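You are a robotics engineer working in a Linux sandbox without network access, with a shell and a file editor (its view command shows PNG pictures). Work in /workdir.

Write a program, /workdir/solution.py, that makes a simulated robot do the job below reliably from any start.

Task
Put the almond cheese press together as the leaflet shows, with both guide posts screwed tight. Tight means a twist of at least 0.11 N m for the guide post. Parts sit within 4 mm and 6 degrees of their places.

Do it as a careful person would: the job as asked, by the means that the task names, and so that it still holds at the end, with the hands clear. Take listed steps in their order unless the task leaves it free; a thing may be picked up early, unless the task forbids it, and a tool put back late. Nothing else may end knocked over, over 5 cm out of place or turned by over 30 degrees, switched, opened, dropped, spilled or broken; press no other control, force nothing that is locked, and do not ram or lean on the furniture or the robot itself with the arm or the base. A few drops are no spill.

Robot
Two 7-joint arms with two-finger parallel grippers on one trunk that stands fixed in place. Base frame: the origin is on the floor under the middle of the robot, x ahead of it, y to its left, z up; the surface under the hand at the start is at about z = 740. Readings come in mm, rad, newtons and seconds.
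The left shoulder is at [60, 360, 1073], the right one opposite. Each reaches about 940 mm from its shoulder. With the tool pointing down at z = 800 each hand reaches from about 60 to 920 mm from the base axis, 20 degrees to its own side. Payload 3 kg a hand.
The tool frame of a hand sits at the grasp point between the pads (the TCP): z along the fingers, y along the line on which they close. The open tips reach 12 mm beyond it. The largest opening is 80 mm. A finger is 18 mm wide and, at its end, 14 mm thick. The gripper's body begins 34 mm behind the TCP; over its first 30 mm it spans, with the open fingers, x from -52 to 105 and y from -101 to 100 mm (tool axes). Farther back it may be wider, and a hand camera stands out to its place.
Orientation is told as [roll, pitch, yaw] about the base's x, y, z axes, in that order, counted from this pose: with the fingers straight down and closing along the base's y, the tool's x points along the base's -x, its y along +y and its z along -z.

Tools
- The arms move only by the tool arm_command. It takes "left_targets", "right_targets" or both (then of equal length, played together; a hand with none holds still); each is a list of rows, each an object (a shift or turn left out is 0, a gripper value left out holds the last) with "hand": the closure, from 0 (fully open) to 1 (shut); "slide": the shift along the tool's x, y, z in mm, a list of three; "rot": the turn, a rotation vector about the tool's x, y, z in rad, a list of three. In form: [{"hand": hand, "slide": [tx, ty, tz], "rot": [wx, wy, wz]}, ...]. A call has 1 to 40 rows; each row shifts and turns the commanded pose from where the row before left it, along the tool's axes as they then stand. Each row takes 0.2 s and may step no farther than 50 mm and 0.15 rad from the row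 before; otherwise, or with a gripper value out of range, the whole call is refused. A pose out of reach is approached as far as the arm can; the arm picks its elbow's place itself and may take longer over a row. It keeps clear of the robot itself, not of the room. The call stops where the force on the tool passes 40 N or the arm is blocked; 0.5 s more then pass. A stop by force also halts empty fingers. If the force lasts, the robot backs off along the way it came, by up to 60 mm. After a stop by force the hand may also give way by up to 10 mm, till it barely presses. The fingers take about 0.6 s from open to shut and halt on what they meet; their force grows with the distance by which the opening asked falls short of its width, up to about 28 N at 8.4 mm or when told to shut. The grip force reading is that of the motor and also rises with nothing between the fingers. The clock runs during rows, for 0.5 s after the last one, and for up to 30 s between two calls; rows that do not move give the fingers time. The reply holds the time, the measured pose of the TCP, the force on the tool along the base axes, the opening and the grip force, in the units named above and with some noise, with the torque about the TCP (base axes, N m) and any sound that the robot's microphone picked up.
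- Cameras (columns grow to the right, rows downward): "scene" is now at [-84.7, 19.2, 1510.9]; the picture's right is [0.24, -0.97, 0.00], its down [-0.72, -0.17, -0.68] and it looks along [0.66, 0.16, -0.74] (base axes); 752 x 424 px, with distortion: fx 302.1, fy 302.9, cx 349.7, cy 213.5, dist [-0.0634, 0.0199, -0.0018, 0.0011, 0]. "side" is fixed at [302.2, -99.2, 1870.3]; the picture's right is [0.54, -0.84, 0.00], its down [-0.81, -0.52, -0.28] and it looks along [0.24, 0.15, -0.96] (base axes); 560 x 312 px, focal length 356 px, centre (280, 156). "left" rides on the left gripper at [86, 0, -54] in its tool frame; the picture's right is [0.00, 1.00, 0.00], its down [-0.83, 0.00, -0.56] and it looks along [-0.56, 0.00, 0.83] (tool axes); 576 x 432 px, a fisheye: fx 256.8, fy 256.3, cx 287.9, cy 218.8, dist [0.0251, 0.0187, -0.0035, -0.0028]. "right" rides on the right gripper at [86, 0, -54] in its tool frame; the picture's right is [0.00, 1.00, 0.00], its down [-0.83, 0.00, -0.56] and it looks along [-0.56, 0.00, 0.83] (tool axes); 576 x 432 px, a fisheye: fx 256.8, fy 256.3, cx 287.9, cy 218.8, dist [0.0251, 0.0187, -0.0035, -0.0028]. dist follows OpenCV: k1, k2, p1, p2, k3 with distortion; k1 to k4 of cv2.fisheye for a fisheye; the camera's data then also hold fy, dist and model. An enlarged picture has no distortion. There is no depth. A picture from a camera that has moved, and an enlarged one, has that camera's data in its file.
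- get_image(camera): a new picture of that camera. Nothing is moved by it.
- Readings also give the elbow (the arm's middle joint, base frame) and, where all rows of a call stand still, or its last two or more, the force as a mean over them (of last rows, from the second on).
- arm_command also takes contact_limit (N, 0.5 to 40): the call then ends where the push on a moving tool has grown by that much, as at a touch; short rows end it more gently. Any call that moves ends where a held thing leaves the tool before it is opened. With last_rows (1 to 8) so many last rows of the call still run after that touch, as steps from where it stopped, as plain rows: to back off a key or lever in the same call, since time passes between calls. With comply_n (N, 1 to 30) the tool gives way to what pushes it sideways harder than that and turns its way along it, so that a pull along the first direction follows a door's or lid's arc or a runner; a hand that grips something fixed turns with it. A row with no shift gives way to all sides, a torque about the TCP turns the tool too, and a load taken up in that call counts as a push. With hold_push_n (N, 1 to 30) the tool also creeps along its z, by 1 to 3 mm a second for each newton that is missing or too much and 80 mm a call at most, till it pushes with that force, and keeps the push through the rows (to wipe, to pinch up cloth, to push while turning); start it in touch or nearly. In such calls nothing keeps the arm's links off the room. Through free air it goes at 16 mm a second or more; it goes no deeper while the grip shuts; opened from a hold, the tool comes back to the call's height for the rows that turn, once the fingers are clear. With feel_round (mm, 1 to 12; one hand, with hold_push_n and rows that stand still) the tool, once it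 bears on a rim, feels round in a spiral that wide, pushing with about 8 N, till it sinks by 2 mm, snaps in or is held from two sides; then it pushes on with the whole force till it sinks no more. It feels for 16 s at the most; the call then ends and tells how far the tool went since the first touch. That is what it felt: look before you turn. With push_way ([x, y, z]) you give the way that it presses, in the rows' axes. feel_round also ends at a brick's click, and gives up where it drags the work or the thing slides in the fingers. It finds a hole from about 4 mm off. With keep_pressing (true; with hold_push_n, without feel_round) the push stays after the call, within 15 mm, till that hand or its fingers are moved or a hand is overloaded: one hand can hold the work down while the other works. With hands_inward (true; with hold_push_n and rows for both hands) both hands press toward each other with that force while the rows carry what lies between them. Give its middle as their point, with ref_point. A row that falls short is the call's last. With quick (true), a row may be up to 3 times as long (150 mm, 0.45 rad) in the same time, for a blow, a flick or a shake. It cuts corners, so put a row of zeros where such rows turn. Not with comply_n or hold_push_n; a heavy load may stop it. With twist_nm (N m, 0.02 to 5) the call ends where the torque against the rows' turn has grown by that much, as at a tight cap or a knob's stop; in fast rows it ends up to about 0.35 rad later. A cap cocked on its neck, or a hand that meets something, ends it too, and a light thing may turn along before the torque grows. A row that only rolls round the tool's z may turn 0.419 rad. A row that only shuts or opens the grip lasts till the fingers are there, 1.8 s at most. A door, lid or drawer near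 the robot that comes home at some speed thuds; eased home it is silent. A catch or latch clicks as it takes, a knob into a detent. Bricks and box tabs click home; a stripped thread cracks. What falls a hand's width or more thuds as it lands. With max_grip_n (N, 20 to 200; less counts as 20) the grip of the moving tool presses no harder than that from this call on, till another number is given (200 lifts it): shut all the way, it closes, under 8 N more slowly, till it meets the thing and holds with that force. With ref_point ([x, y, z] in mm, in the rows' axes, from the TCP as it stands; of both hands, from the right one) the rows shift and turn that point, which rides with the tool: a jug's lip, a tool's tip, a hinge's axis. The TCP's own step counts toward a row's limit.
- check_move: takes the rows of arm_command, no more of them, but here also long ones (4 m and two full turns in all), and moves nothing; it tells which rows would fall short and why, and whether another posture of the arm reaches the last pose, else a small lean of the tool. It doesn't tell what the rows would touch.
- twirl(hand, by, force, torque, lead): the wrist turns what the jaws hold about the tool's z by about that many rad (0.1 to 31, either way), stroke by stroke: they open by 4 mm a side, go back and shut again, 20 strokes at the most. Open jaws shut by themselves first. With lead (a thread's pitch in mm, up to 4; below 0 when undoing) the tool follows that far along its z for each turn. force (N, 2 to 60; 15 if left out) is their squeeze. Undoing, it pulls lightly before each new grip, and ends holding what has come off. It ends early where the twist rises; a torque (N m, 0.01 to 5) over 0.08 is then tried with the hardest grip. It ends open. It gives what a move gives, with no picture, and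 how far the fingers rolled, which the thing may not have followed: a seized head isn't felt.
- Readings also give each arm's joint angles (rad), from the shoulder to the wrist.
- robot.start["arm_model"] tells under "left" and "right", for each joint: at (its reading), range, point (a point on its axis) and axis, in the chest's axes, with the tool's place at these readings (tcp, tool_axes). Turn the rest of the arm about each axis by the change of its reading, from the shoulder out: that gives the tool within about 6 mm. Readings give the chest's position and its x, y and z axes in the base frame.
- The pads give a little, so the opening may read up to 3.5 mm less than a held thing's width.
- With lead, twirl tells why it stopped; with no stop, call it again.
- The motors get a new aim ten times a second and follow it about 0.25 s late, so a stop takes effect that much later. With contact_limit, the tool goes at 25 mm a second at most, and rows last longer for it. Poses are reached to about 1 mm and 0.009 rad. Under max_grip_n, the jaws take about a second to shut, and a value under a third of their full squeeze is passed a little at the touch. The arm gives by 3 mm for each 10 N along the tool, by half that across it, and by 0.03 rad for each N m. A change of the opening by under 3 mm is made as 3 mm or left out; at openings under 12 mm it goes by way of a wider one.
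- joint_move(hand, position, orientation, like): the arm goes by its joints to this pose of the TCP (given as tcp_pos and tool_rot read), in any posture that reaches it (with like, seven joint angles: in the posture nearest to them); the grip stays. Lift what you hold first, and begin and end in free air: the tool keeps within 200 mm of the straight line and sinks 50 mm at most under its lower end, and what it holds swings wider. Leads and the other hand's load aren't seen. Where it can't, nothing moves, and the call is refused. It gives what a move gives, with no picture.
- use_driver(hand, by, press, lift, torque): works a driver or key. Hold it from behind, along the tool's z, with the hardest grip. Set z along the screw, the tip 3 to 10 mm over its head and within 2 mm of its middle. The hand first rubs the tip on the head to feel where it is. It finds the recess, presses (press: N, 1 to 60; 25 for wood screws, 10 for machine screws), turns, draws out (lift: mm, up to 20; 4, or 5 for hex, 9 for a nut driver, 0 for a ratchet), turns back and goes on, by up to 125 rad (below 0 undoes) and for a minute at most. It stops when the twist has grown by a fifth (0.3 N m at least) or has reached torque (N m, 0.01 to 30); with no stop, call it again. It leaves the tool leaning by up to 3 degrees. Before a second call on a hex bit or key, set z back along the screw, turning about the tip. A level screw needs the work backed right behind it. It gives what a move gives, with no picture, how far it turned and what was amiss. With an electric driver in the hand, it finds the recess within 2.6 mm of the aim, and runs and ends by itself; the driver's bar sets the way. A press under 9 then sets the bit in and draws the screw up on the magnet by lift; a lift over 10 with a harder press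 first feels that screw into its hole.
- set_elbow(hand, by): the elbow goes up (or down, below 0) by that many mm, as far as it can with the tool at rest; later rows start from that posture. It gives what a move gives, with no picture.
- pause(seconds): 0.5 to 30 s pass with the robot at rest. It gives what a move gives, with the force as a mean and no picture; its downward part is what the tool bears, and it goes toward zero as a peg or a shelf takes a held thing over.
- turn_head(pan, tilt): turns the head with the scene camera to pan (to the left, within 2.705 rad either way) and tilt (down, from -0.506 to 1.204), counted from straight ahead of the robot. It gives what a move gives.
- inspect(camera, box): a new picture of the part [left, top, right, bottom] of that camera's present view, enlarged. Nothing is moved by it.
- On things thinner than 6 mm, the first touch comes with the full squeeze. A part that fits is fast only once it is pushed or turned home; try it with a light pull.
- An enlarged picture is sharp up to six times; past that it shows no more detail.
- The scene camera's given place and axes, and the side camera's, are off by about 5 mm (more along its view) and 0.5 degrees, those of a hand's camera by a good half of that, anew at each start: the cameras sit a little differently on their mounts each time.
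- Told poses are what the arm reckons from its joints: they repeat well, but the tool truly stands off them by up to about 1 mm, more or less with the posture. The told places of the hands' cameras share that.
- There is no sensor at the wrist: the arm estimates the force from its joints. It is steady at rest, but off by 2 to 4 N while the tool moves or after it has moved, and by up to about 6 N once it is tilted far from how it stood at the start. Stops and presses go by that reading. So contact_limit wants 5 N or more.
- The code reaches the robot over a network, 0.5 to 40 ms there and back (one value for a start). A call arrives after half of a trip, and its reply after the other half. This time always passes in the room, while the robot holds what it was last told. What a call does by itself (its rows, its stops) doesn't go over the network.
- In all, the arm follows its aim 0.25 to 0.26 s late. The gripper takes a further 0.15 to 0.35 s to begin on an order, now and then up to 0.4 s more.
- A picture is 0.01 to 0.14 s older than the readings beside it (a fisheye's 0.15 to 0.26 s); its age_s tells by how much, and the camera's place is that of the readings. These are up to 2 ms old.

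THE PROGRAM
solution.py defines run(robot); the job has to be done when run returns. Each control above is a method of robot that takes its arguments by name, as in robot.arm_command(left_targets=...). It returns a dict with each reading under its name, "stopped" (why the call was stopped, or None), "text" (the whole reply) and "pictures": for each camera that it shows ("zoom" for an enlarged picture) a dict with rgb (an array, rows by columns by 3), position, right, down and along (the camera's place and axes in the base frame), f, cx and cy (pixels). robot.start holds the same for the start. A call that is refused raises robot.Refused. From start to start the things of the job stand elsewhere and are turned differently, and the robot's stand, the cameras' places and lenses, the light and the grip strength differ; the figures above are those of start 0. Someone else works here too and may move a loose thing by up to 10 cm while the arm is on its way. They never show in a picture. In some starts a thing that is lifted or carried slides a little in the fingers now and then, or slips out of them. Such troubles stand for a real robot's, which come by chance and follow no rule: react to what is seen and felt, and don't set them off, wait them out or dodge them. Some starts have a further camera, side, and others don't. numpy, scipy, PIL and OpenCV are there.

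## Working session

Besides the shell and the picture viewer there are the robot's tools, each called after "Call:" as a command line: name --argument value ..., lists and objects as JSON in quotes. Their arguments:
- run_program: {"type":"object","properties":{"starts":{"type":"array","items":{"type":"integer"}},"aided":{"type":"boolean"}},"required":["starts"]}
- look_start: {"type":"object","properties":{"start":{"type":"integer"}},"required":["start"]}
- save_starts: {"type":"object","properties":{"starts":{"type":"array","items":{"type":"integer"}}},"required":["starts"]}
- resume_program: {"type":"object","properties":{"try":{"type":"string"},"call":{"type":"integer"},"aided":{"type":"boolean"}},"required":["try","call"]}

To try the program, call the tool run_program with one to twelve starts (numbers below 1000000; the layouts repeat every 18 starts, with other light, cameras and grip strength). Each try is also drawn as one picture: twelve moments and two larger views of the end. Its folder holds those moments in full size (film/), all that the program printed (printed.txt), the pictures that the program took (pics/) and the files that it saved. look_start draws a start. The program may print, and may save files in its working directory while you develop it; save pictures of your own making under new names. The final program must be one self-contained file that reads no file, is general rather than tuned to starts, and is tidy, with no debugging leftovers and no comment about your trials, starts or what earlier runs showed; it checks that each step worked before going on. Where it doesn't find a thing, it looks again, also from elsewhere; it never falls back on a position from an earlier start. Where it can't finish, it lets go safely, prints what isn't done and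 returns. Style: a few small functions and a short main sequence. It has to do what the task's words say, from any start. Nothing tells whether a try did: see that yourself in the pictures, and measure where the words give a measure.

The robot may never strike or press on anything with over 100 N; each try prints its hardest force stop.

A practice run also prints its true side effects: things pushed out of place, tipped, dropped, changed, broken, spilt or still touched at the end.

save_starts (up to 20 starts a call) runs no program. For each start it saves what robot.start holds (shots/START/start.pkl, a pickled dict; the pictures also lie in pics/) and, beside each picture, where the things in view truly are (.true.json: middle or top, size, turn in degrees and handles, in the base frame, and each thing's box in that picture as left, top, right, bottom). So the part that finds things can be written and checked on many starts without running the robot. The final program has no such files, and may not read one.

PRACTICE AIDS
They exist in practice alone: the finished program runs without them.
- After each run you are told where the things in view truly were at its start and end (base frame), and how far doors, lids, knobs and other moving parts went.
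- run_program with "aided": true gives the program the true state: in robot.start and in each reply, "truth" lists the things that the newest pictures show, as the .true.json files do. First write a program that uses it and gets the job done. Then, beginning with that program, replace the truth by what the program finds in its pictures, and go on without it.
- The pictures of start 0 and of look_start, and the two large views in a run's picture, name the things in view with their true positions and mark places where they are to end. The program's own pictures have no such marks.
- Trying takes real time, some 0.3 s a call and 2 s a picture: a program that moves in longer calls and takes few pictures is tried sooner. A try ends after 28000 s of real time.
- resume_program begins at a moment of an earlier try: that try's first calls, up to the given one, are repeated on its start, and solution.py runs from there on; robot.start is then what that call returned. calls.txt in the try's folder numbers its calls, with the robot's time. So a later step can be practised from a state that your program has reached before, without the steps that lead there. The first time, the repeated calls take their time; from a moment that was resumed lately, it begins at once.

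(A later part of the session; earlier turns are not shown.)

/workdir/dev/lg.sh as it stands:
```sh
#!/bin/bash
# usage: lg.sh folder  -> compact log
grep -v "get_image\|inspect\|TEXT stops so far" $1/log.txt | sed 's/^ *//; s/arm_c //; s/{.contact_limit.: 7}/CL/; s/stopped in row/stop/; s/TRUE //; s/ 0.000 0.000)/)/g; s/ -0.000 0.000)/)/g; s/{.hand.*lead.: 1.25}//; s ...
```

```bash
cd /workdir; dev/lg.sh runs/019_start115 230 | awk '/> fit  post 100/{f=1} f{print} /> fit  tray/{exit}' | grep -v "^#.* [lr] [0-9]*  \[" | cut -c1-210 | head -90; python3 dev/t_stat.py runs/019_start1{15,02,04,13,14}
```

```text
> fit  post 100
> sight  Plan(0.02 left g(0.0 0.0 143.0 | 0.000) w20 from (772.1 365.3 754.0 | -1.260) to (766.8 273.1 771.0 | -0.791)) base(766.2 173.1 740.0 | 1.565) 25
fit30 base(765.3 173.6 740.3 | 1.565) d [0.46 0.94 0.31 | 0.0000 0.0000 -0.0006] q 0.93 like 0.76 [766.0, 173.0] z[740.0, 779.0] yaw -90.0 tilt 0 err [-0.71  0.57]
fit31 base(766.1 173.5 740.0 | 1.566) d [-0.10 0.68 0.01 | 0.0000 0.0000 0.0011] q 0.96 like 0.81 [766.0, 173.0] z[740.0, 779.0] yaw -90.0 tilt 0 err [0.11 0.48]
> take  post(772.1 365.3 754.0 | 1.358) Plan(0.02 left g(0.0 0.0 143.0 | 0.000) w20 from (772.1 365.3 754.0 | -1.260) to (766.6 273.5 771.0 | -0.791))
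> glance  left post(772.1 365.3 754.0 | -1.260)
fit32 post(771.6 368.9 755.3 | -1.260) d [-0.78 -0.30 1.27 | 0.0000 0.0000 0.0000] q 0.79 like 0.52 [772.0, 366.0] z[754.0, 923.0] yaw -101.0 tilt 0 err [-0.4   2.95]
fit33 post(772.3 367.4 754.2 | -1.260) d [-0.24 -0.77 0.21 | 0.0000 0.0000 0.0000] q 0.82 like 0.53 [772.0, 366.0] z[754.0, 923.0] yaw -101.0 tilt 0 err [0.29 1.45]
#103 t157 l 21 CL [772.4, 367.6, 896.3] [-0.003, 0.002, -1.255] F [0.8, 0.1, -0.1] w 33.5 q [-0.5  0.8  0.6] 
> check_hold left
fit34 post(772.2 366.6 783.2 | -1.255 -0.001 -0.003) d [0.51 0.28 -0.52 | 0.0000 -0.0007 0.0000] q 0.79 like 0.57 [772.0, 366.0] z[784.0, 953.0] yaw -101.0 tilt 0 err [0.15 0.56]
fit35 post(771.2 369.7 783.3 | -1.255 0.016 -0.002) d [0.87 0.37 -0.38 | 0.0007 0.0007 0.0000] q 0.78 like 0.57 [772.0, 366.0] z[784.0, 953.0] yaw -101.0 tilt 0 err [-0.78  3.71]
hold post [0.53 0.28 0.08 | 0.0000 -0.0007 0.0000] [772.0, 366.0] z[784.0, 953.0] yaw -101.0 tilt 0 err [0.15 0.56]
> insert  left (766.6 273.5 771.0 | -0.791)
> check_hold left
fit36 post(767.3 274.2 804.4 | -0.796 0.004 0.004) d [0.20 0.03 -0.08 | 0.0004 -0.0006 -0.0000] q 0.82 like 0.50 [767.0, 273.0] z[805.0, 974.0] yaw -75.0 tilt 0 err [0.3  1.24]
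fit37 post(767.5 274.1 804.8 | -0.796 -0.006 0.005) d [-1.66 0.06 0.34 | 0.0006 0.0042 -0.0000] q 0.84 like 0.50 [767.0, 273.0] z[805.0, 974.0] yaw -75.0 tilt 0 err [0.52 1.06]
hold post [0.64 0.25 0.00 | 0.0004 -0.0013 -0.0000] [767.0, 273.0] z[805.0, 974.0] yaw -75.0 tilt 0 err [0.3  1.24]
> bring_down left (766.6 273.5 771.0 | -0.791) 8
#113 t166 l 6 CL [765.7, 274.5, 913.7] [-0.002, -0.002, -0.786] F [0.6, -0.3, 1.6] w 19.1 q [-0.3  0.8  0.6] stop 6 (left hand): the force on the tool changed by as much as was asked; the c
= bring_down -0.2942370286576761
> release left
> check_seat  left post(766.5 273.7 770.7 | -0.786 -0.003 -0.002) (766.6 273.5 771.0 | -0.791)
fit38 post(766.8 274.0 771.7 | -0.791 -0.009 0.001) d [1.22 0.48 0.70 | 0.0009 -0.0089 -0.0001] q 0.78 like 0.51 [766.0, 273.0] z[771.0, 940.0] yaw -75.0 tilt 0 err [0.77 1.02]
> screw  post(766.6 273.5 771.0 | -0.791) 100
> sight  Plan(0.00 left g(0.0 0.0 143.0 | 0.000) w20 from (766.6 273.5 771.0 | -0.791) to (766.6 273.5 771.0 | -0.791)) post(766.6 273.5 771.0 | -0.791) 60.0
fit39 base(765.6 174.2 740.3 | 1.569) d [-0.91 -0.29 0.26 | 0.0000 0.0000 -0.0110] q 0.83 like 0.67 [766.0, 173.0] z[740.0, 779.0] yaw -90.0 tilt 0 err [-0.41  1.17]
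fit40 post(766.4 274.3 770.8 | -0.787) d [-0.22 0.10 -0.23 | 0.0000 0.0000 0.0000] q 0.77 like 0.49 [766.0, 273.0] z[771.0, 940.0] yaw -75.0 tilt 0 err [0.44 1.31]
#123 t176 l 20 CL [766.6, 274.4, 914.1] [-0.002, -0.002, -0.785] F [0.1, -0.3, -0.3] w 34.3 q [-0.3  0.8  0.6] 
TEXT fingers rolled: 18.85 / strokes: 7
TEXT fingers rolled: 5.271 / strokes: 4 / stopped: the twist at the wrist rose to the torque asked for
TEXT fingers rolled: 0.017 / strokes: 2 / stopped: the twist at the wrist rose to the torque asked for
> release left
fit41 base(765.1 175.1 739.9 | 1.576) d [-0.54 0.53 -0.11 | 0.0000 0.0000 0.0075] q 0.78 like 0.73 [766.0, 175.0] z[740.0, 779.0] yaw -89.0 tilt 0 err [-0.94  0.13]
> check_seat  left post(764.5 275.1 766.0 | 1.576) (764.5 275.1 766.0 | 1.576)
fit42 post(762.6 274.0 765.7 | 1.576 0.007 0.013) d [0.36 -1.03 4.22 | 0.0132 0.0072 0.0000] q 0.81 like 0.58 [764.0, 275.0] z[766.0, 935.0] yaw -74.0 tilt 0 err [-1.43 -1.02]
> fit  post -100
> sight  Plan(0.00 left g(0.0 0.0 143.0 | 0.000) w20 from (784.3 430.0 754.0 | -0.736) to (765.6 75.1 771.0 | -1.042)) base(765.1 175.1 740.0 | 1.576) 25
fit43 base(765.5 175.5 739.5 | 1.578) d [-1.10 -0.47 -0.47 | 0.0000 0.0000 0.0021] q 0.96 like 0.63 [766.0, 175.0] z[740.0, 779.0] yaw -89.0 tilt 0 err [-0.47  0.53]
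fit44 base(766.2 175.3 739.2 | 1.578) d [-0.22 -0.66 -0.76 | 0.0000 0.0000 0.0002] q 0.95 like 0.76 [766.0, 175.0] z[740.0, 779.0] yaw -89.0 tilt 0 err [0.19 0.32]
> take  post(784.3 430.0 754.0 | 1.358) Plan(0.00 left g(0.0 0.0 143.0 | 0.000) w20 from (784.3 430.0 754.0 | -0.736) to (766.9 75.3 771.0 | -1.040))
> glance  left post(784.3 430.0 754.0 | -0.736)
fit45 post(782.7 431.1 755.3 | -0.736) d [-1.90 -0.26 1.31 | 0.0000 0.0000 -0.0000] q 0.88 like 0.58 [785.0, 429.0] z[754.0, 923.0] yaw -101.0 tilt 0 err [-2.33  2.14]
fit46 post(784.0 430.2 754.1 | -0.736) d [-0.53 0.34 0.09 | 0.0000 0.0000 -0.0000] q 0.78 like 0.56 [785.0, 429.0] z[754.0, 923.0] yaw -101.0 tilt 0 err [-0.99  1.25]
#148 t307 l 21 CL [783.7, 430.5, 897.1] [0.005, 0.005, -0.728] F [1.2, 0.1, 1.3] w 34.3 q [-0.2  0.7  0.1] 
> check_hold left
fit47 post(784.3 431.2 783.8 | -0.728 0.005 0.002) d [-0.52 -0.30 -0.06 | -0.0028 0.0003 -0.0000] q 0.78 like 0.56 [786.0, 429.0] z[784.0, 953.0] yaw -101.0 tilt 0 err [-1.75  2.16]
fit48 post(787.4 428.2 784.3 | -0.728 -0.030 0.001) d [-0.45 -0.40 0.35 | -0.0042 -0.0053 0.0001] q 0.76 like 0.55 [786.0, 429.0] z[784.0, 953.0] yaw -101.0 tilt 0 err [ 1.43 -0.81]
hold post [-0.08 0.10 0.04 | -0.0028 0.0003 -0.0000] [786.0, 429.0] z[784.0, 953.0] yaw -101.0 tilt 0 err [-1.75  2.16]
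> insert  left (766.9 75.3 771.0 | -1.040)
> check_hold left
fit49 post(766.0 75.2 803.8 | -1.042 0.002 -0.005) d [-0.05 0.08 -0.02 | -0.0005 0.0002 0.0000] q 0.80 like 0.61 [767.0, 73.0] z[804.0, 973.0] yaw -119.0 tilt 0 err [-0.97  2.23]
fit50 post(767.1 73.3 804.0 | -1.042 -0.013 -0.006) d [-0.02 -0.00 0.13 | -0.0014 -0.0006 0.0000] q 0.85 like 0.62 [767.0, 73.0] z[804.0, 973.0] yaw -119.0 tilt 0 err [0.05 0.32]
hold post [-0.10 0.25 0.02 | -0.0033 0.0005 0.0000] [767.0, 73.0] z[804.0, 973.0] yaw -119.0 tilt 0 err [-0.97  2.23]
> bring_down left (766.9 75.3 771.0 | -1.040) 8
#159 t318 l 6 CL [766.6, 75.0, 921.5] [0.007, -0.001, -1.042] F [1.2, -0.8, 0.1] w 19.1 q [0.2 0.9 0.2] stop 5 (left hand): the force on the tool changed by as much as was asked; the c
= bring_down 7.525726216520525
TEXT the left tool went since the first touch: [0.2, -2.1, -0.9]
> check_hold left
fit51 post(767.8 72.2 770.4 | -1.045 -0.005 0.001) d [0.75 -0.42 0.15 | -0.0022 -0.0008 -0.0000] q 0.75 like 0.53 [767.0, 71.0] z[771.0, 940.0] yaw -117.0 tilt 0 err [0.76 1.16]
fit52 post(765.8 75.1 770.6 | -1.045 0.023 -0.000) d [0.00 -0.61 0.35 | -0.0041 -0.0024 -0.0001] q 0.79 like 0.57 [767.0, 71.0] z[771.0, 940.0] yaw -117.0 tilt 0 err [-1.18  4.11]
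hold post [0.54 0.15 0.17 | -0.0055 -0.0003 -0.0000] [767.0, 71.0] z[771.0, 940.0] yaw -117.0 tilt 0 err [0.76 1.16]
> release left
> check_seat  left post(767.8 72.2 770.4 | -1.045 -0.005 0.001) (766.9 75.3 771.0 | -1.040)
fit53 post(767.6 71.8 771.9 | -1.039 -0.008 0.000) d [0.37 0.31 0.91 | 0.0001 -0.0083 0.0002] q 0.77 like 0.60 [767.0, 71.0] z[771.0, 940.0] yaw -117.0 tilt 0 err [0.63 0.81]
!! TROUBLE the post is not seen in its place
!! TROUBLE the post is not seen in its place
!! TROUBLE the post is not seen in its place
> survey 
> find_press   
fit54 base(740.4 167.4 740.1 | 1.840) d [-1.73 1.64 0.09 | 0.0000 0.0000 0.0214] q 0.85 like 0.70 [740.0, 167.0] z[740.0, 779.0] yaw -74.0 tilt 0 err [0.36 0.45]
fit55 base(756.5 165.6 739.9 | 1.631) d [-0.88 0.07 -0.12 | 0.0000 0.0000 -0.0067] q 0.38 like 0.29 [740.0, 167.0] z[740.0, 779.0] yaw -74.0 tilt 0 err [16.52 -1.36]
fit56 base(739.8 167.2 740.5 | 1.842) d [-0.52 -0.82 0.49 | 0.0000 0.0000 0.0023] q 0.90 like 0.70 [740.0, 167.0] z[740.0, 779.0] yaw -74.0 tilt 0 err [-0.21  0.17]
> hunt  post
LOCATE hunt057 post [766.95  75.32] 11s ('post(767.5 71.4 770.6 | 2.423)', 'mid', array([767.54,  71.36, 855.1 ]), 'tilt 0', array([0.59, 0.63, 0.64, 0.61, 0.55, 0.62])) [([767.0, 71.0, 856.0], 0, [771.0, 940.0
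base(739.8 167.2 740.0 | 1.842) [740.0, 167.0] z[740.0, 779.0] yaw -74.0 tilt 0 err [-0.21  0.17]
post(713.0 263.5 766.0 | 1.842) [713.0, 264.0] z[766.0, 935.0] yaw -59.0 tilt 0 err [ 0.01 -0.48]
leaflet(918.8 170.8 742.0 | -1.587 0.000 1.047) 
board(397.8 49.8 740.0 | -1.570) [399.0, 50.0] z[740.0, 782.0] yaw 90.0 tilt 0 err [-1.16 -0.18]
bar(570.7 42.6 740.0 | 1.222) [572.0, 42.0] z[740.0, 756.0] yaw 70.0 tilt 0 err [-1.34  0.56]
stand(779.6 398.1 740.0 | 1.370) 
tray(566.7 250.8 740.0 | 2.983) [567.0, 250.0] z[740.0, 764.0] yaw -9.0 tilt 0 err [-0.28  0.82]
mould(767.1 -30.6 740.0 | 0.000) [767.0, -30.0] z[740.0, 795.0] yaw -98.0 tilt 0 err [ 0.07 -0.58]
mould(692.0 -121.1 740.0 | 0.000) [693.0, -121.0] z[740.0, 795.0] yaw -21.0 tilt 0 err [-1.03 -0.09]
follower(907.9 -116.6 740.0 | 0.000) [910.0, -116.0] z[740.0, 815.0] yaw -2.0 tilt 0 err [-2.11 -0.61]
follower(496.2 -196.5 740.0 | 0.000) [498.0, -196.0] z[740.0, 815.0] yaw 104.0 tilt 0 err [-1.78 -0.47]
weight(705.8 -233.9 740.0 | 0.000) [707.0, -233.0] z[740.0, 771.0] yaw -1.0 tilt 0 err [-1.24 -0.87]
weight(805.1 -198.2 740.0 | 0.000) [806.0, -198.0] z[740.0, 771.0] yaw -34.0 tilt 0 err [-0.85 -0.24]
post(767.5 71.4 770.6 | 2.423) [767.0, 71.0] z[771.0, 940.0] yaw -117.0 tilt 0 err [0.54 0.36]
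> fit  post -100
runs/019_start115 [[-85.32 0.90 53.35 | 1.8863 1.8719 0.5842], [-86.81 -0.39 52.95 | 1.8749 1.8842 0.5822]] [-0.74 -1.81 4.50 | 
   hold {'left': array([ 0.1,  0.2, -0. ]), 'right': array([-0.1,  0.2, -0.9])} downs [-1  0  8 -1 -1  0  1  0 -1 -1  0 -1 -1 -1 -2]
    l:ba[0.1 0.5] l:po[0.4 1.3] l:ba[0.2 0.3] l:po[0.4 1.7] l:ba[-0.1 -0. ] l:ba[-0.1  0.2] l:tr[0.  1.7] l:tr[-0.4  1.4] l:mo[-0.3  0.9] l:mo[0.  1.2] l:po[0.6 1.4] l:bo[-0.3  0.2] l:bo[-0.1  0.6]
runs/019_start102 [[-83.73 1.68 48.23 | 1.8884 1.8745 0.5855], [-92.11 2.60 56.09 | 1.8811 1.8761 0.5902]] [0.75 -1.21 3.91 | 0.
   hold {'left': array([-0. ,  0.2, -0.2]), 'right': array([-0.3,  0.3, -0.6])} downs [ 0 -1  0  0 -1 -1  0 -1 -1 -1 -1 -1 -2]
    l:ba[-0.6  0.5] l:po[-0.4  1.2] l:ba[0.3 0.9] l:po[0.1 0.5] l:ba[-0.   0.7] l:tr[-0.2  0.2] l:tr[-0.7 -1.4] l:mo[-0.2  0.6] r:mo[-0.2  0. ] l:po[0.5 1.3] r:bo[-0.3 -0.6] r:bo[-0.5 -0.3] l:po[0.2 0.8]
runs/019_start104 [[-85.16 0.49 52.72 | 1.8749 1.8762 0.5833], [-86.96 -0.78 55.28 | 1.8774 1.8778 0.5770]] [-0.25 0.08 -4.70 | 
   hold {'left': array([-0. ,  0.5, -0.5]), 'right': array([-0.4,  0. ,  0.1])} downs [-1 -1  0 -1 -1  0 -1 -1 -1 -1  0 -1 -1]
    l:ba[-1.1  0.1] l:po[-0.4  0.5] l:ba[ 0.6 -0. ] l:po[0.2 1.4] l:ba[0.5 0.3] l:tr[0.3 0.2] l:tr[-0.3  0.5] l:mo[0.4 0.2] l:mo[0.3 0.4] l:po[1.5 0.9] r:bo[ 0.1 -0.7] l:bo[0.8 0.3] l:po[1.4 0.5]
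runs/019_start113 [[-86.21 -4.16 53.69 | 1.8762 1.8769 0.5818], [-87.71 4.46 58.86 | 1.8859 1.8737 0.5832]] [0.60 -3.16 2.31 | -
   hold {'left': array([-0.1, -0.4, -0.1]), 'right': array([ 0.1,  0.3, -0.3])} downs [-1  0  0  0  0 -1  0  0 -1  1 -1 -2  0 -1 -1]
    l:ba[-0.7  0.4] l:po[-0.8  0.9] l:ba[-0.9  0.5] l:po[-0.5  1.1] l:ba[-1.1  0.8] r:tr[-0.8  1. ] l:tr[-1.3  1.4] r:tr[-3.  -0.9] l:mo[-0.7 -0.1] r:mo[-1.1  0. ] r:mo[-1.3  0.1] r:po[-0.9 -0. ] l:bo[0.2 0.7]
runs/019_start114 [[-86.47 1.99 51.72 | 1.8758 1.8750 0.5782], [-87.16 2.51 51.78 | 1.8783 1.8764 0.5774]] [-0.01 1.26 -1.82 | -
   hold {'left': array([-0.6,  0.1, -0.8]), 'right': array([-0.3,  0.1,  0.3])} downs [-1 -1  0  0  0  0  0  0  0 -1  0  0 -2]
    l:ba[-1.  -0.5] l:po[-0.9  0.6] l:ba[-0.3 -0.6] r:po[0.7 0.3] r:ba[ 0.3 -0.6] r:tr[ 0.7 -0.2] r:tr[ 0.3 -0. ] r:mo[-0.2 -0.3] r:mo[-0.2 -0.2] l:po[-0.4  0.1] r:bo[ 0.5 -0.6] r:bo[ 0.7 -0.6] l:po[-0.5 -0.1]
```

```bash
cd /workdir; for s in 107 109 112 113 115; do echo "=== $s"; dev/lg.sh runs/019_start$s 400 | awk '/TROUBLE/{ if(!(p ~ /TROUBLE/) && !(p ~ /^hold/)) {print "   ..", substr(last,1,170); print substr($0,1,90)} } /^LOCATE/{gsub(/array|  +/,""); print substr($0,1,300)} /^> (set_aside|topple|fit )/{print substr($0,1,70)} /^> take/{sub(/.*Plan/,"   Plan"); if(t) print substr($0,1,190)} /TROUBLE/{t=1} /^> fit/{ if(seen[$3 $4]++==0) t=0} /^#/{last=$0} {p=$0}' | grep -v "^> fit" | head -28; done
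```

```text
=== 107
> set_aside  board(772.4 148.7 740.0 | 1.574) (657.5 162.4 849.0 | 1.5
   .. #235 t529 l 4  [509.9, -26.6, 893.1] [0.004, 0.002, -1.571] F [0.4, -1.6, -0.7] w 3.6 q [0.2 0.4 0.6] stop 4 (left hand): the held thing left the tool; the commanded pose
!! TROUBLE the left hand was stopped: stop 4 (left hand): the held thing left the tool; th
LOCATE hunt074 mould [510.32 -27.29] 12s ('mould(498.8 -33.9 740.0 | -1.171)', 'mid', ([498.84, -33.86, 767.5 ]), 'tilt 0', ([0.86, 0.81, 0.85, 0.86, 0.87, 0.81])) [([702.0, -114.0, 767.0], 0, [740.0, 795.0]), ([499.0, -34.0, 767.0], 0, [740.0, 795.0])]
   Plan(2.54 left g(0.0 0.0 42.0 | 0.000) w58 from (498.8 -33.9 740.0 | -1.433) to (652.9 124.5 770.0 | -0.843))
   .. #353 t685 l 4  [664.5, -31.2, 839.7] [-0.003, 0.152, -0.791] F [2.2, -0.2, 0.2] w 0.0 q [ 0.6  0.9 -0. ] stop 4 (left hand): the held thing left the tool; the commanded p
!! TROUBLE the follower did not come up
LOCATE hunt100 follower [663.91 -31.09] 13s ('follower(657.1 -37.7 738.5 | 1.996)', 'mid', ([657.05, -37.72, 776.]), 'tilt 0', ([0.75, 0.67, 0.74, 0.74, 0.77, 0.75])) [([657.0, -38.0, 777.0], 0, [740.0, 815.0]), ([524.0, -154.0, 777.0], 0, [740.0, 815.0])]
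   Plan(2.28 left g(0.0 0.0 70.0 | 0.000) w24 from (657.1 -37.7 738.5 | -0.884) to (656.5 199.3 774.0 | -1.094))
=== 109
> set_aside  board(773.2 147.5 740.0 | 1.566) (653.4 126.2 849.0 | 1.6
> set_aside  follower(923.9 -191.8 740.0 | 0.000) (655.7 87.7 774.0 | 
   .. #379 t840 r 1  [549.5, -101.1, 808.8] [0.002, -0.002, 1.306] F [-0.4, -1.5, 2.6] w 0.0 q [-0.2  0.6  0.6] 
!! TROUBLE the fingers did not close on the follower
LOCATE hunt107 follower [ 550.08 -100.4 ] 12s ('follower(490.7 -152.3 738.5 | -1.610)', 'mid', ([ 490.7 , -152.26,776.]), 'tilt 0', ([0.78, 0.69, 0.74, 0.78, 0.8 , 0.79])) [([491.0, -153.0, 777.0], 0, [740.0, 815.0]), ([650.0, 164.0, 811.0], 0, [774.0, 849.0])]
   Plan(1.83 right g(0.0 0.0 70.0 | 0.000) w24 from (490.7 -152.3 738.5 | 1.270) to (655.8 87.8 774.0 | 1.136))
=== 112
> set_aside  board(772.7 149.7 740.0 | 1.577) (664.9 174.1 849.0 | 1.4
   .. #72 t120 l 2  [772.4, 199.4, 858.9] [0.002, 0.002, -0.006] F [0.0, 0.4, -2.0] w 0.0 q [ 0.3  0.8 -0.1] stop 2 (left hand): the held thing left the tool; the commanded pos
!! TROUBLE the left hand was stopped: stop 2 (left hand): the held thing left the tool; th
LOCATE hunt029 board [772.06 151.52] 17s ('board(772.6 181.1 740.0 | 1.582)', 'mid', ([772.56, 181.05, 761.]), 'tilt 0', ([0.85, 0.85, 0.84, 0.82, 0.82, 0.83])) [([773.0, 181.0, 761.0], 0, [740.0, 782.0])]
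> set_aside  board(772.6 181.1 740.0 | 1.582) (665.0 174.4 849.0 | 1.4
   Plan(3.76 left g(48.0 0.0 33.0 | -1.571) w10 from (772.6 181.1 740.0 | 1.582) to (350.0 -200.0 740.0 | -1.571))
   .. #311 t673 l 1  [619.0, -159.6, 781.2] [0.0, -0.002, -1.573] F [0.6, 1.1, -0.4] w 0.0 q [0.6 1.1 0.3] 
!! TROUBLE the fingers did not close on the mould
LOCATE hunt089 mould [ 619.42 -159.65] 11s ('mould(654.1 -98.9 740.0 | 0.223)', 'mid', ([654.06, -98.87, 767.5 ]), 'tilt 0', ([0.85, 0.84, 0.85, 0.81, 0.83, 0.83])) [([653.0, -100.0, 767.0], 0, [740.0, 795.0]), ([661.0, 134.0, 797.0], 0, [770.0, 825.0])]
   Plan(2.46 left g(0.0 0.0 42.0 | 0.000) w58 from (654.1 -98.9 740.0 | -1.348) to (666.6 211.8 770.0 | -1.133))
   .. #434 t838 r 3  [805.2, -67.9, 959.3] [0.005, 0.0, 1.372] F [-0.7, 1.1, 1.0] w 23.0 q [0.4 1.2 0.1] 
!! TROUBLE the right hand fell short
   Plan(2.29 right g(0.0 0.0 70.0 | 0.000) w24 from (765.2 -209.3 740.0 | 1.047) to (661.2 135.7 774.0 | 0.960))
   .. #479 t893 r 3  [808.1, -64.8, 945.3] [-0.003, -0.005, 1.011] F [-1.5, 0.0, 0.5] w 23.0 q [0.3 1.2 0.1] 
!! TROUBLE the right hand fell short
   Plan(2.30 right g(0.0 0.0 70.0 | 0.000) w24 from (765.7 -209.5 740.0 | 1.047) to (661.2 135.8 774.0 | 0.959))
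   .. #522 t944 r 3  [806.8, -64.1, 945.1] [0.0, -0.002, 1.014] F [-0.4, 2.4, -0.4] w 23.0 q [0.3 1.2 0.2] 
!! TROUBLE the right hand fell short
   Plan(2.31 right g(0.0 0.0 70.0 | 0.000) w24 from (766.3 -209.3 740.0 | 1.047) to (661.2 135.7 774.0 | 0.959))
   .. #567 t996 r 3  [807.6, -64.5, 944.9] [-0.005, -0.002, 1.019] F [-0.3, 1.3, 1.0] w 23.0 q [0.3 1.2 0.2] 
!! TROUBLE the right hand fell short
   Plan(2.32 right g(0.0 0.0 70.0 | 0.000) w24 from (766.6 -209.4 740.0 | 1.047) to (661.2 135.7 774.0 | 0.959))
   .. #613 t1051 r 3  [807.3, -63.9, 945.2] [0.002, -0.005, 1.018] F [-0.3, 0.6, 1.4] w 23.0 q [0.3 1.2 0.1] 
!! TROUBLE the right hand fell short
   Plan(2.30 right g(0.0 0.0 70.0 | 0.000) w24 from (766.4 -209.6 740.0 | 1.047) to (661.2 135.7 774.0 | 0.960))
   .. #656 t1101 r 3  [806.4, -63.9, 944.6] [-0.002, 0.0, 1.019] F [-1.2, 1.8, 0.4] w 23.0 q [0.3 1.2 0.2] 
!! TROUBLE the right hand fell short
   Plan(2.31 right g(0.0 0.0 70.0 | 0.000) w24 from (766.8 -209.4 740.0 | 1.047) to (661.2 135.7 774.0 | 0.958))
=== 113
> set_aside  board(766.7 -14.7 740.0 | 1.599) (647.9 37.2 849.0 | 1.61
> set_aside  bar(525.2 46.1 740.0 | 1.514) (647.9 37.2 917.0 | 1.610)
   .. #301 t613 l 1  [494.2, -195.8, 782.1] [-0.005, 0.0, -1.57] F [-0.4, -1.4, 0.1] w 0.0 q [0.7 0.9 0.2] 
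!! TROUBLE the fingers did not close on the mould
LOCATE hunt089 mould [ 493.81 -196.05] 11s ('mould(514.9 -274.2 740.0 | -0.762)', 'mid', ([ 514.94, -274.2 ,767.5 ]), 'tilt 0', ([0.84, 0.83, 0.82, 0.85, 0.86, 0.88])) [([647.0, -4.0, 797.0], 0, [770.0, 825.0]), ([516.0, -275.0, 767.0], 0, [740.0, 795.0])]
   Plan(2.52 right g(0.0 0.0 42.0 | 0.000) w58 from (514.9 -274.2 740.0 | 1.071) to (641.1 70.1 770.0 | 0.808))
   .. #424 t782 r 6  [645.1, -358.1, 1034.3] [-0.004, 0.0, 0.785] F [0.4, -0.5, 0.1] w 0.0 q [ 0.   0.1 -0. ] stop 6 (right hand): the held thing left the tool; the commanded p
!! TROUBLE the right hand was stopped: stop 6 (right hand): the held thing left the tool; 
LOCATE hunt117 follower [ 645.32 -357.75] 9s None [([643.0, 70.0, 811.0], 0, [774.0, 849.0]), ([577.0, -381.0, 759.0], 101, [726.0, 792.0])]
LOCATE hunt118 follower [ 750 -280] 11s ('follower(610.9 -367.8 766.0 | 0.332 1.385 -3.142)', 'mid', ([ 576.03, -379.8 ,759.1 ]), 'tilt 101', ([0.69, 0.66, 0.71, 0.69, 0.64, 0.68])) [([643.0, 70.0, 811.0], 0, [774.0, 849.0]), ([577.0, -381.0, 759.0], 101, [726.0, 792.0])]
> set_aside  follower(610.9 -367.8 766.0 | 0.332 1.385 -3.142) (647.3 
   Plan(25.55 right g(5.0 0.0 69.6 | 3.142 1.492 3.142) w24 from (610.9 -367.8 766.0 | -2.810 -1.385 3.142) to (500.0 50.0 766.1 | -2.356 -1.377 3.142))
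> set_aside  follower(494.4 57.3 766.1 | -2.292 -1.377 3.142) (647.3 -
   Plan(16.41 left g(-7.8 0.0 76.2 | 0.000 -0.900 0.000) w24 from (494.4 57.3 766.1 | 0.850 1.377 -3.142) to (475.0 25.0 738.5 | -2.094))
   Plan(1.88 right g(0.0 0.0 70.0 | 0.000) w24 from (475.3 24.5 738.5 | 1.571) to (645.7 -3.9 774.0 | 1.078))
   .. #687 t1162 l 4  [474.5, 349.7, 890.9] [0.005, -0.002, -1.578] F [-1.5, -1.1, -1.2] w 0.0 q [ 0.2 -0.  -0.1] stop 4 (left hand): the held thing left the tool; the commande
!! TROUBLE the left hand was stopped: stop 4 (left hand): the held thing left the tool; th
LOCATE hunt180 bar [474.35 349.5 ] 12s ('bar(442.0 348.6 740.0 | 1.629)', 'mid', ([441.99, 348.57, 748.]), 'tilt 0', ([0.91, 0.94, 0.92, 0.88, 0.93, 0.93])) [([442.0, 349.0, 748.0], 180, [740.0, 756.0])]
   Plan(1.55 left g(0.0 0.0 16.0 | 0.000) w30 from (442.0 348.6 740.0 | -1.512) to (644.1 34.9 917.0 | -1.542))
=== 115
> set_aside  board(873.8 186.5 740.0 | 1.546) (766.2 173.1 849.0 | 1.5
   .. #165 t340 l 1  [767.5, 72.8, 973.3] [0.007, -0.005, -1.047] F [0.6, 0.0, 0.2] w 34.3 q [0.2 0.8 0.3] 
!! TROUBLE the post is not seen in its place
LOCATE hunt057 post [766.9575.32] 11s ('post(767.5 71.4 770.6 | 2.423)', 'mid', ([767.54,71.36, 855.1 ]), 'tilt 0', ([0.59, 0.63, 0.64, 0.61, 0.55, 0.62])) [([767.0, 71.0, 856.0], 0, [771.0, 940.0]), ([713.0, 264.0, 851.0], 0, [766.0, 935.0])]
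   .. #225 t545 l 1  [560.9, 212.8, 761.8] [0.003, -0.002, -0.162] F [0.0, 0.0, 0.1] w 0.0 q [0.2 0.5 0.1] 
!! TROUBLE the fingers did not close on the tray
LOCATE hunt069 tray [567.26 251.] 13s ('tray(560.8 319.5 740.0 | -0.222)', 'mid', ([560.76, 319.55, 752.]), 'tilt 0', ([0.62, 0.65, 0.51, 0.59, 0.54, 0.58])) [([560.0, 318.0, 752.0], 0, [740.0, 764.0])]
   Plan(2.07 left g(0.0 -38.7 22.0 | 0.000) w2.5 from (560.8 319.5 740.0 | -0.222) to (738.9 167.2 766.0 | -1.315))
> set_aside  follower(909.0 -114.4 740.0 | 0.000) (728.9 204.1 774.0 |
> set_aside  weight(806.9 -197.5 740.0 | 0.000) (751.0 121.2 865.0 | -
> set_aside  weight(707.2 -234.3 740.0 | 0.000) (726.7 212.7 865.0 | -
   .. #573 t1017 r 7  [455.3, 1.1, 785.6] [0.0, 0.005, 1.518] F [2.4, -0.5, -0.1] w 0.0 q [0.5 0.5 0.2] stop 6 (right hand): the held thing left the tool; the commanded pose is
!! TROUBLE the right hand was stopped: stop 6 (right hand): the held thing left the tool; 
LOCATE hunt156 weight [454.850.71] 9s ('weight(462.1 -82.6 740.0 | 1.708)', 'mid', ([462.11, -82.57, 755.5 ]), 'tilt 0', ([0.78, 0.77, 0.79, 0.75, 0.75, 0.75])) [([751.0, 120.0, 880.0], 0, [865.0, 896.0]), ([462.0, -82.0, 755.0], 0, [740.0, 771.0])]
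   Plan(2.11 left g(0.0 0.0 19.0 | 0.000) w54 from (462.1 -82.6 740.0 | -1.695) to (726.7 214.0 865.0 | -1.316))
   .. #657 t1119 l 6  [588.0, 215.9, 945.6] [0.009, -0.002, -1.58] F [0.2, 0.1, 0.9] w 19.5 q [-1.   0.5  1.3] stop 6 (left hand): the held thing left the tool; the commanded p
!! TROUBLE the left hand was stopped: stop 6 (left hand): the held thing left the tool; th
LOCATE hunt175 bar [588.52 215.81] 11s ('bar(593.1 227.6 740.0 | -1.565)', 'mid', ([593.12, 227.63, 748.]), 'tilt 0', ([0.92, 0.92, 0.9 , 0.87, 0.92, 0.92])) [([593.0, 228.0, 748.0], 0, [740.0, 756.0])]
> set_aside  bar(593.1 227.6 740.0 | -1.565) (738.3 166.1 917.0 | 1.82
   Plan(10.15 left g(-60.9 0.0 18.9 | 0.000 -0.300 0.000) w30 from (593.1 227.6 740.0 | -1.565) to (550.0 0.0 740.0 | -1.571))
   Plan(1.51 left g(0.0 0.0 16.0 | 0.000) w30 from (549.8 -0.4 740.0 | -1.571) to (738.7 167.3 917.0 | -1.324))
```

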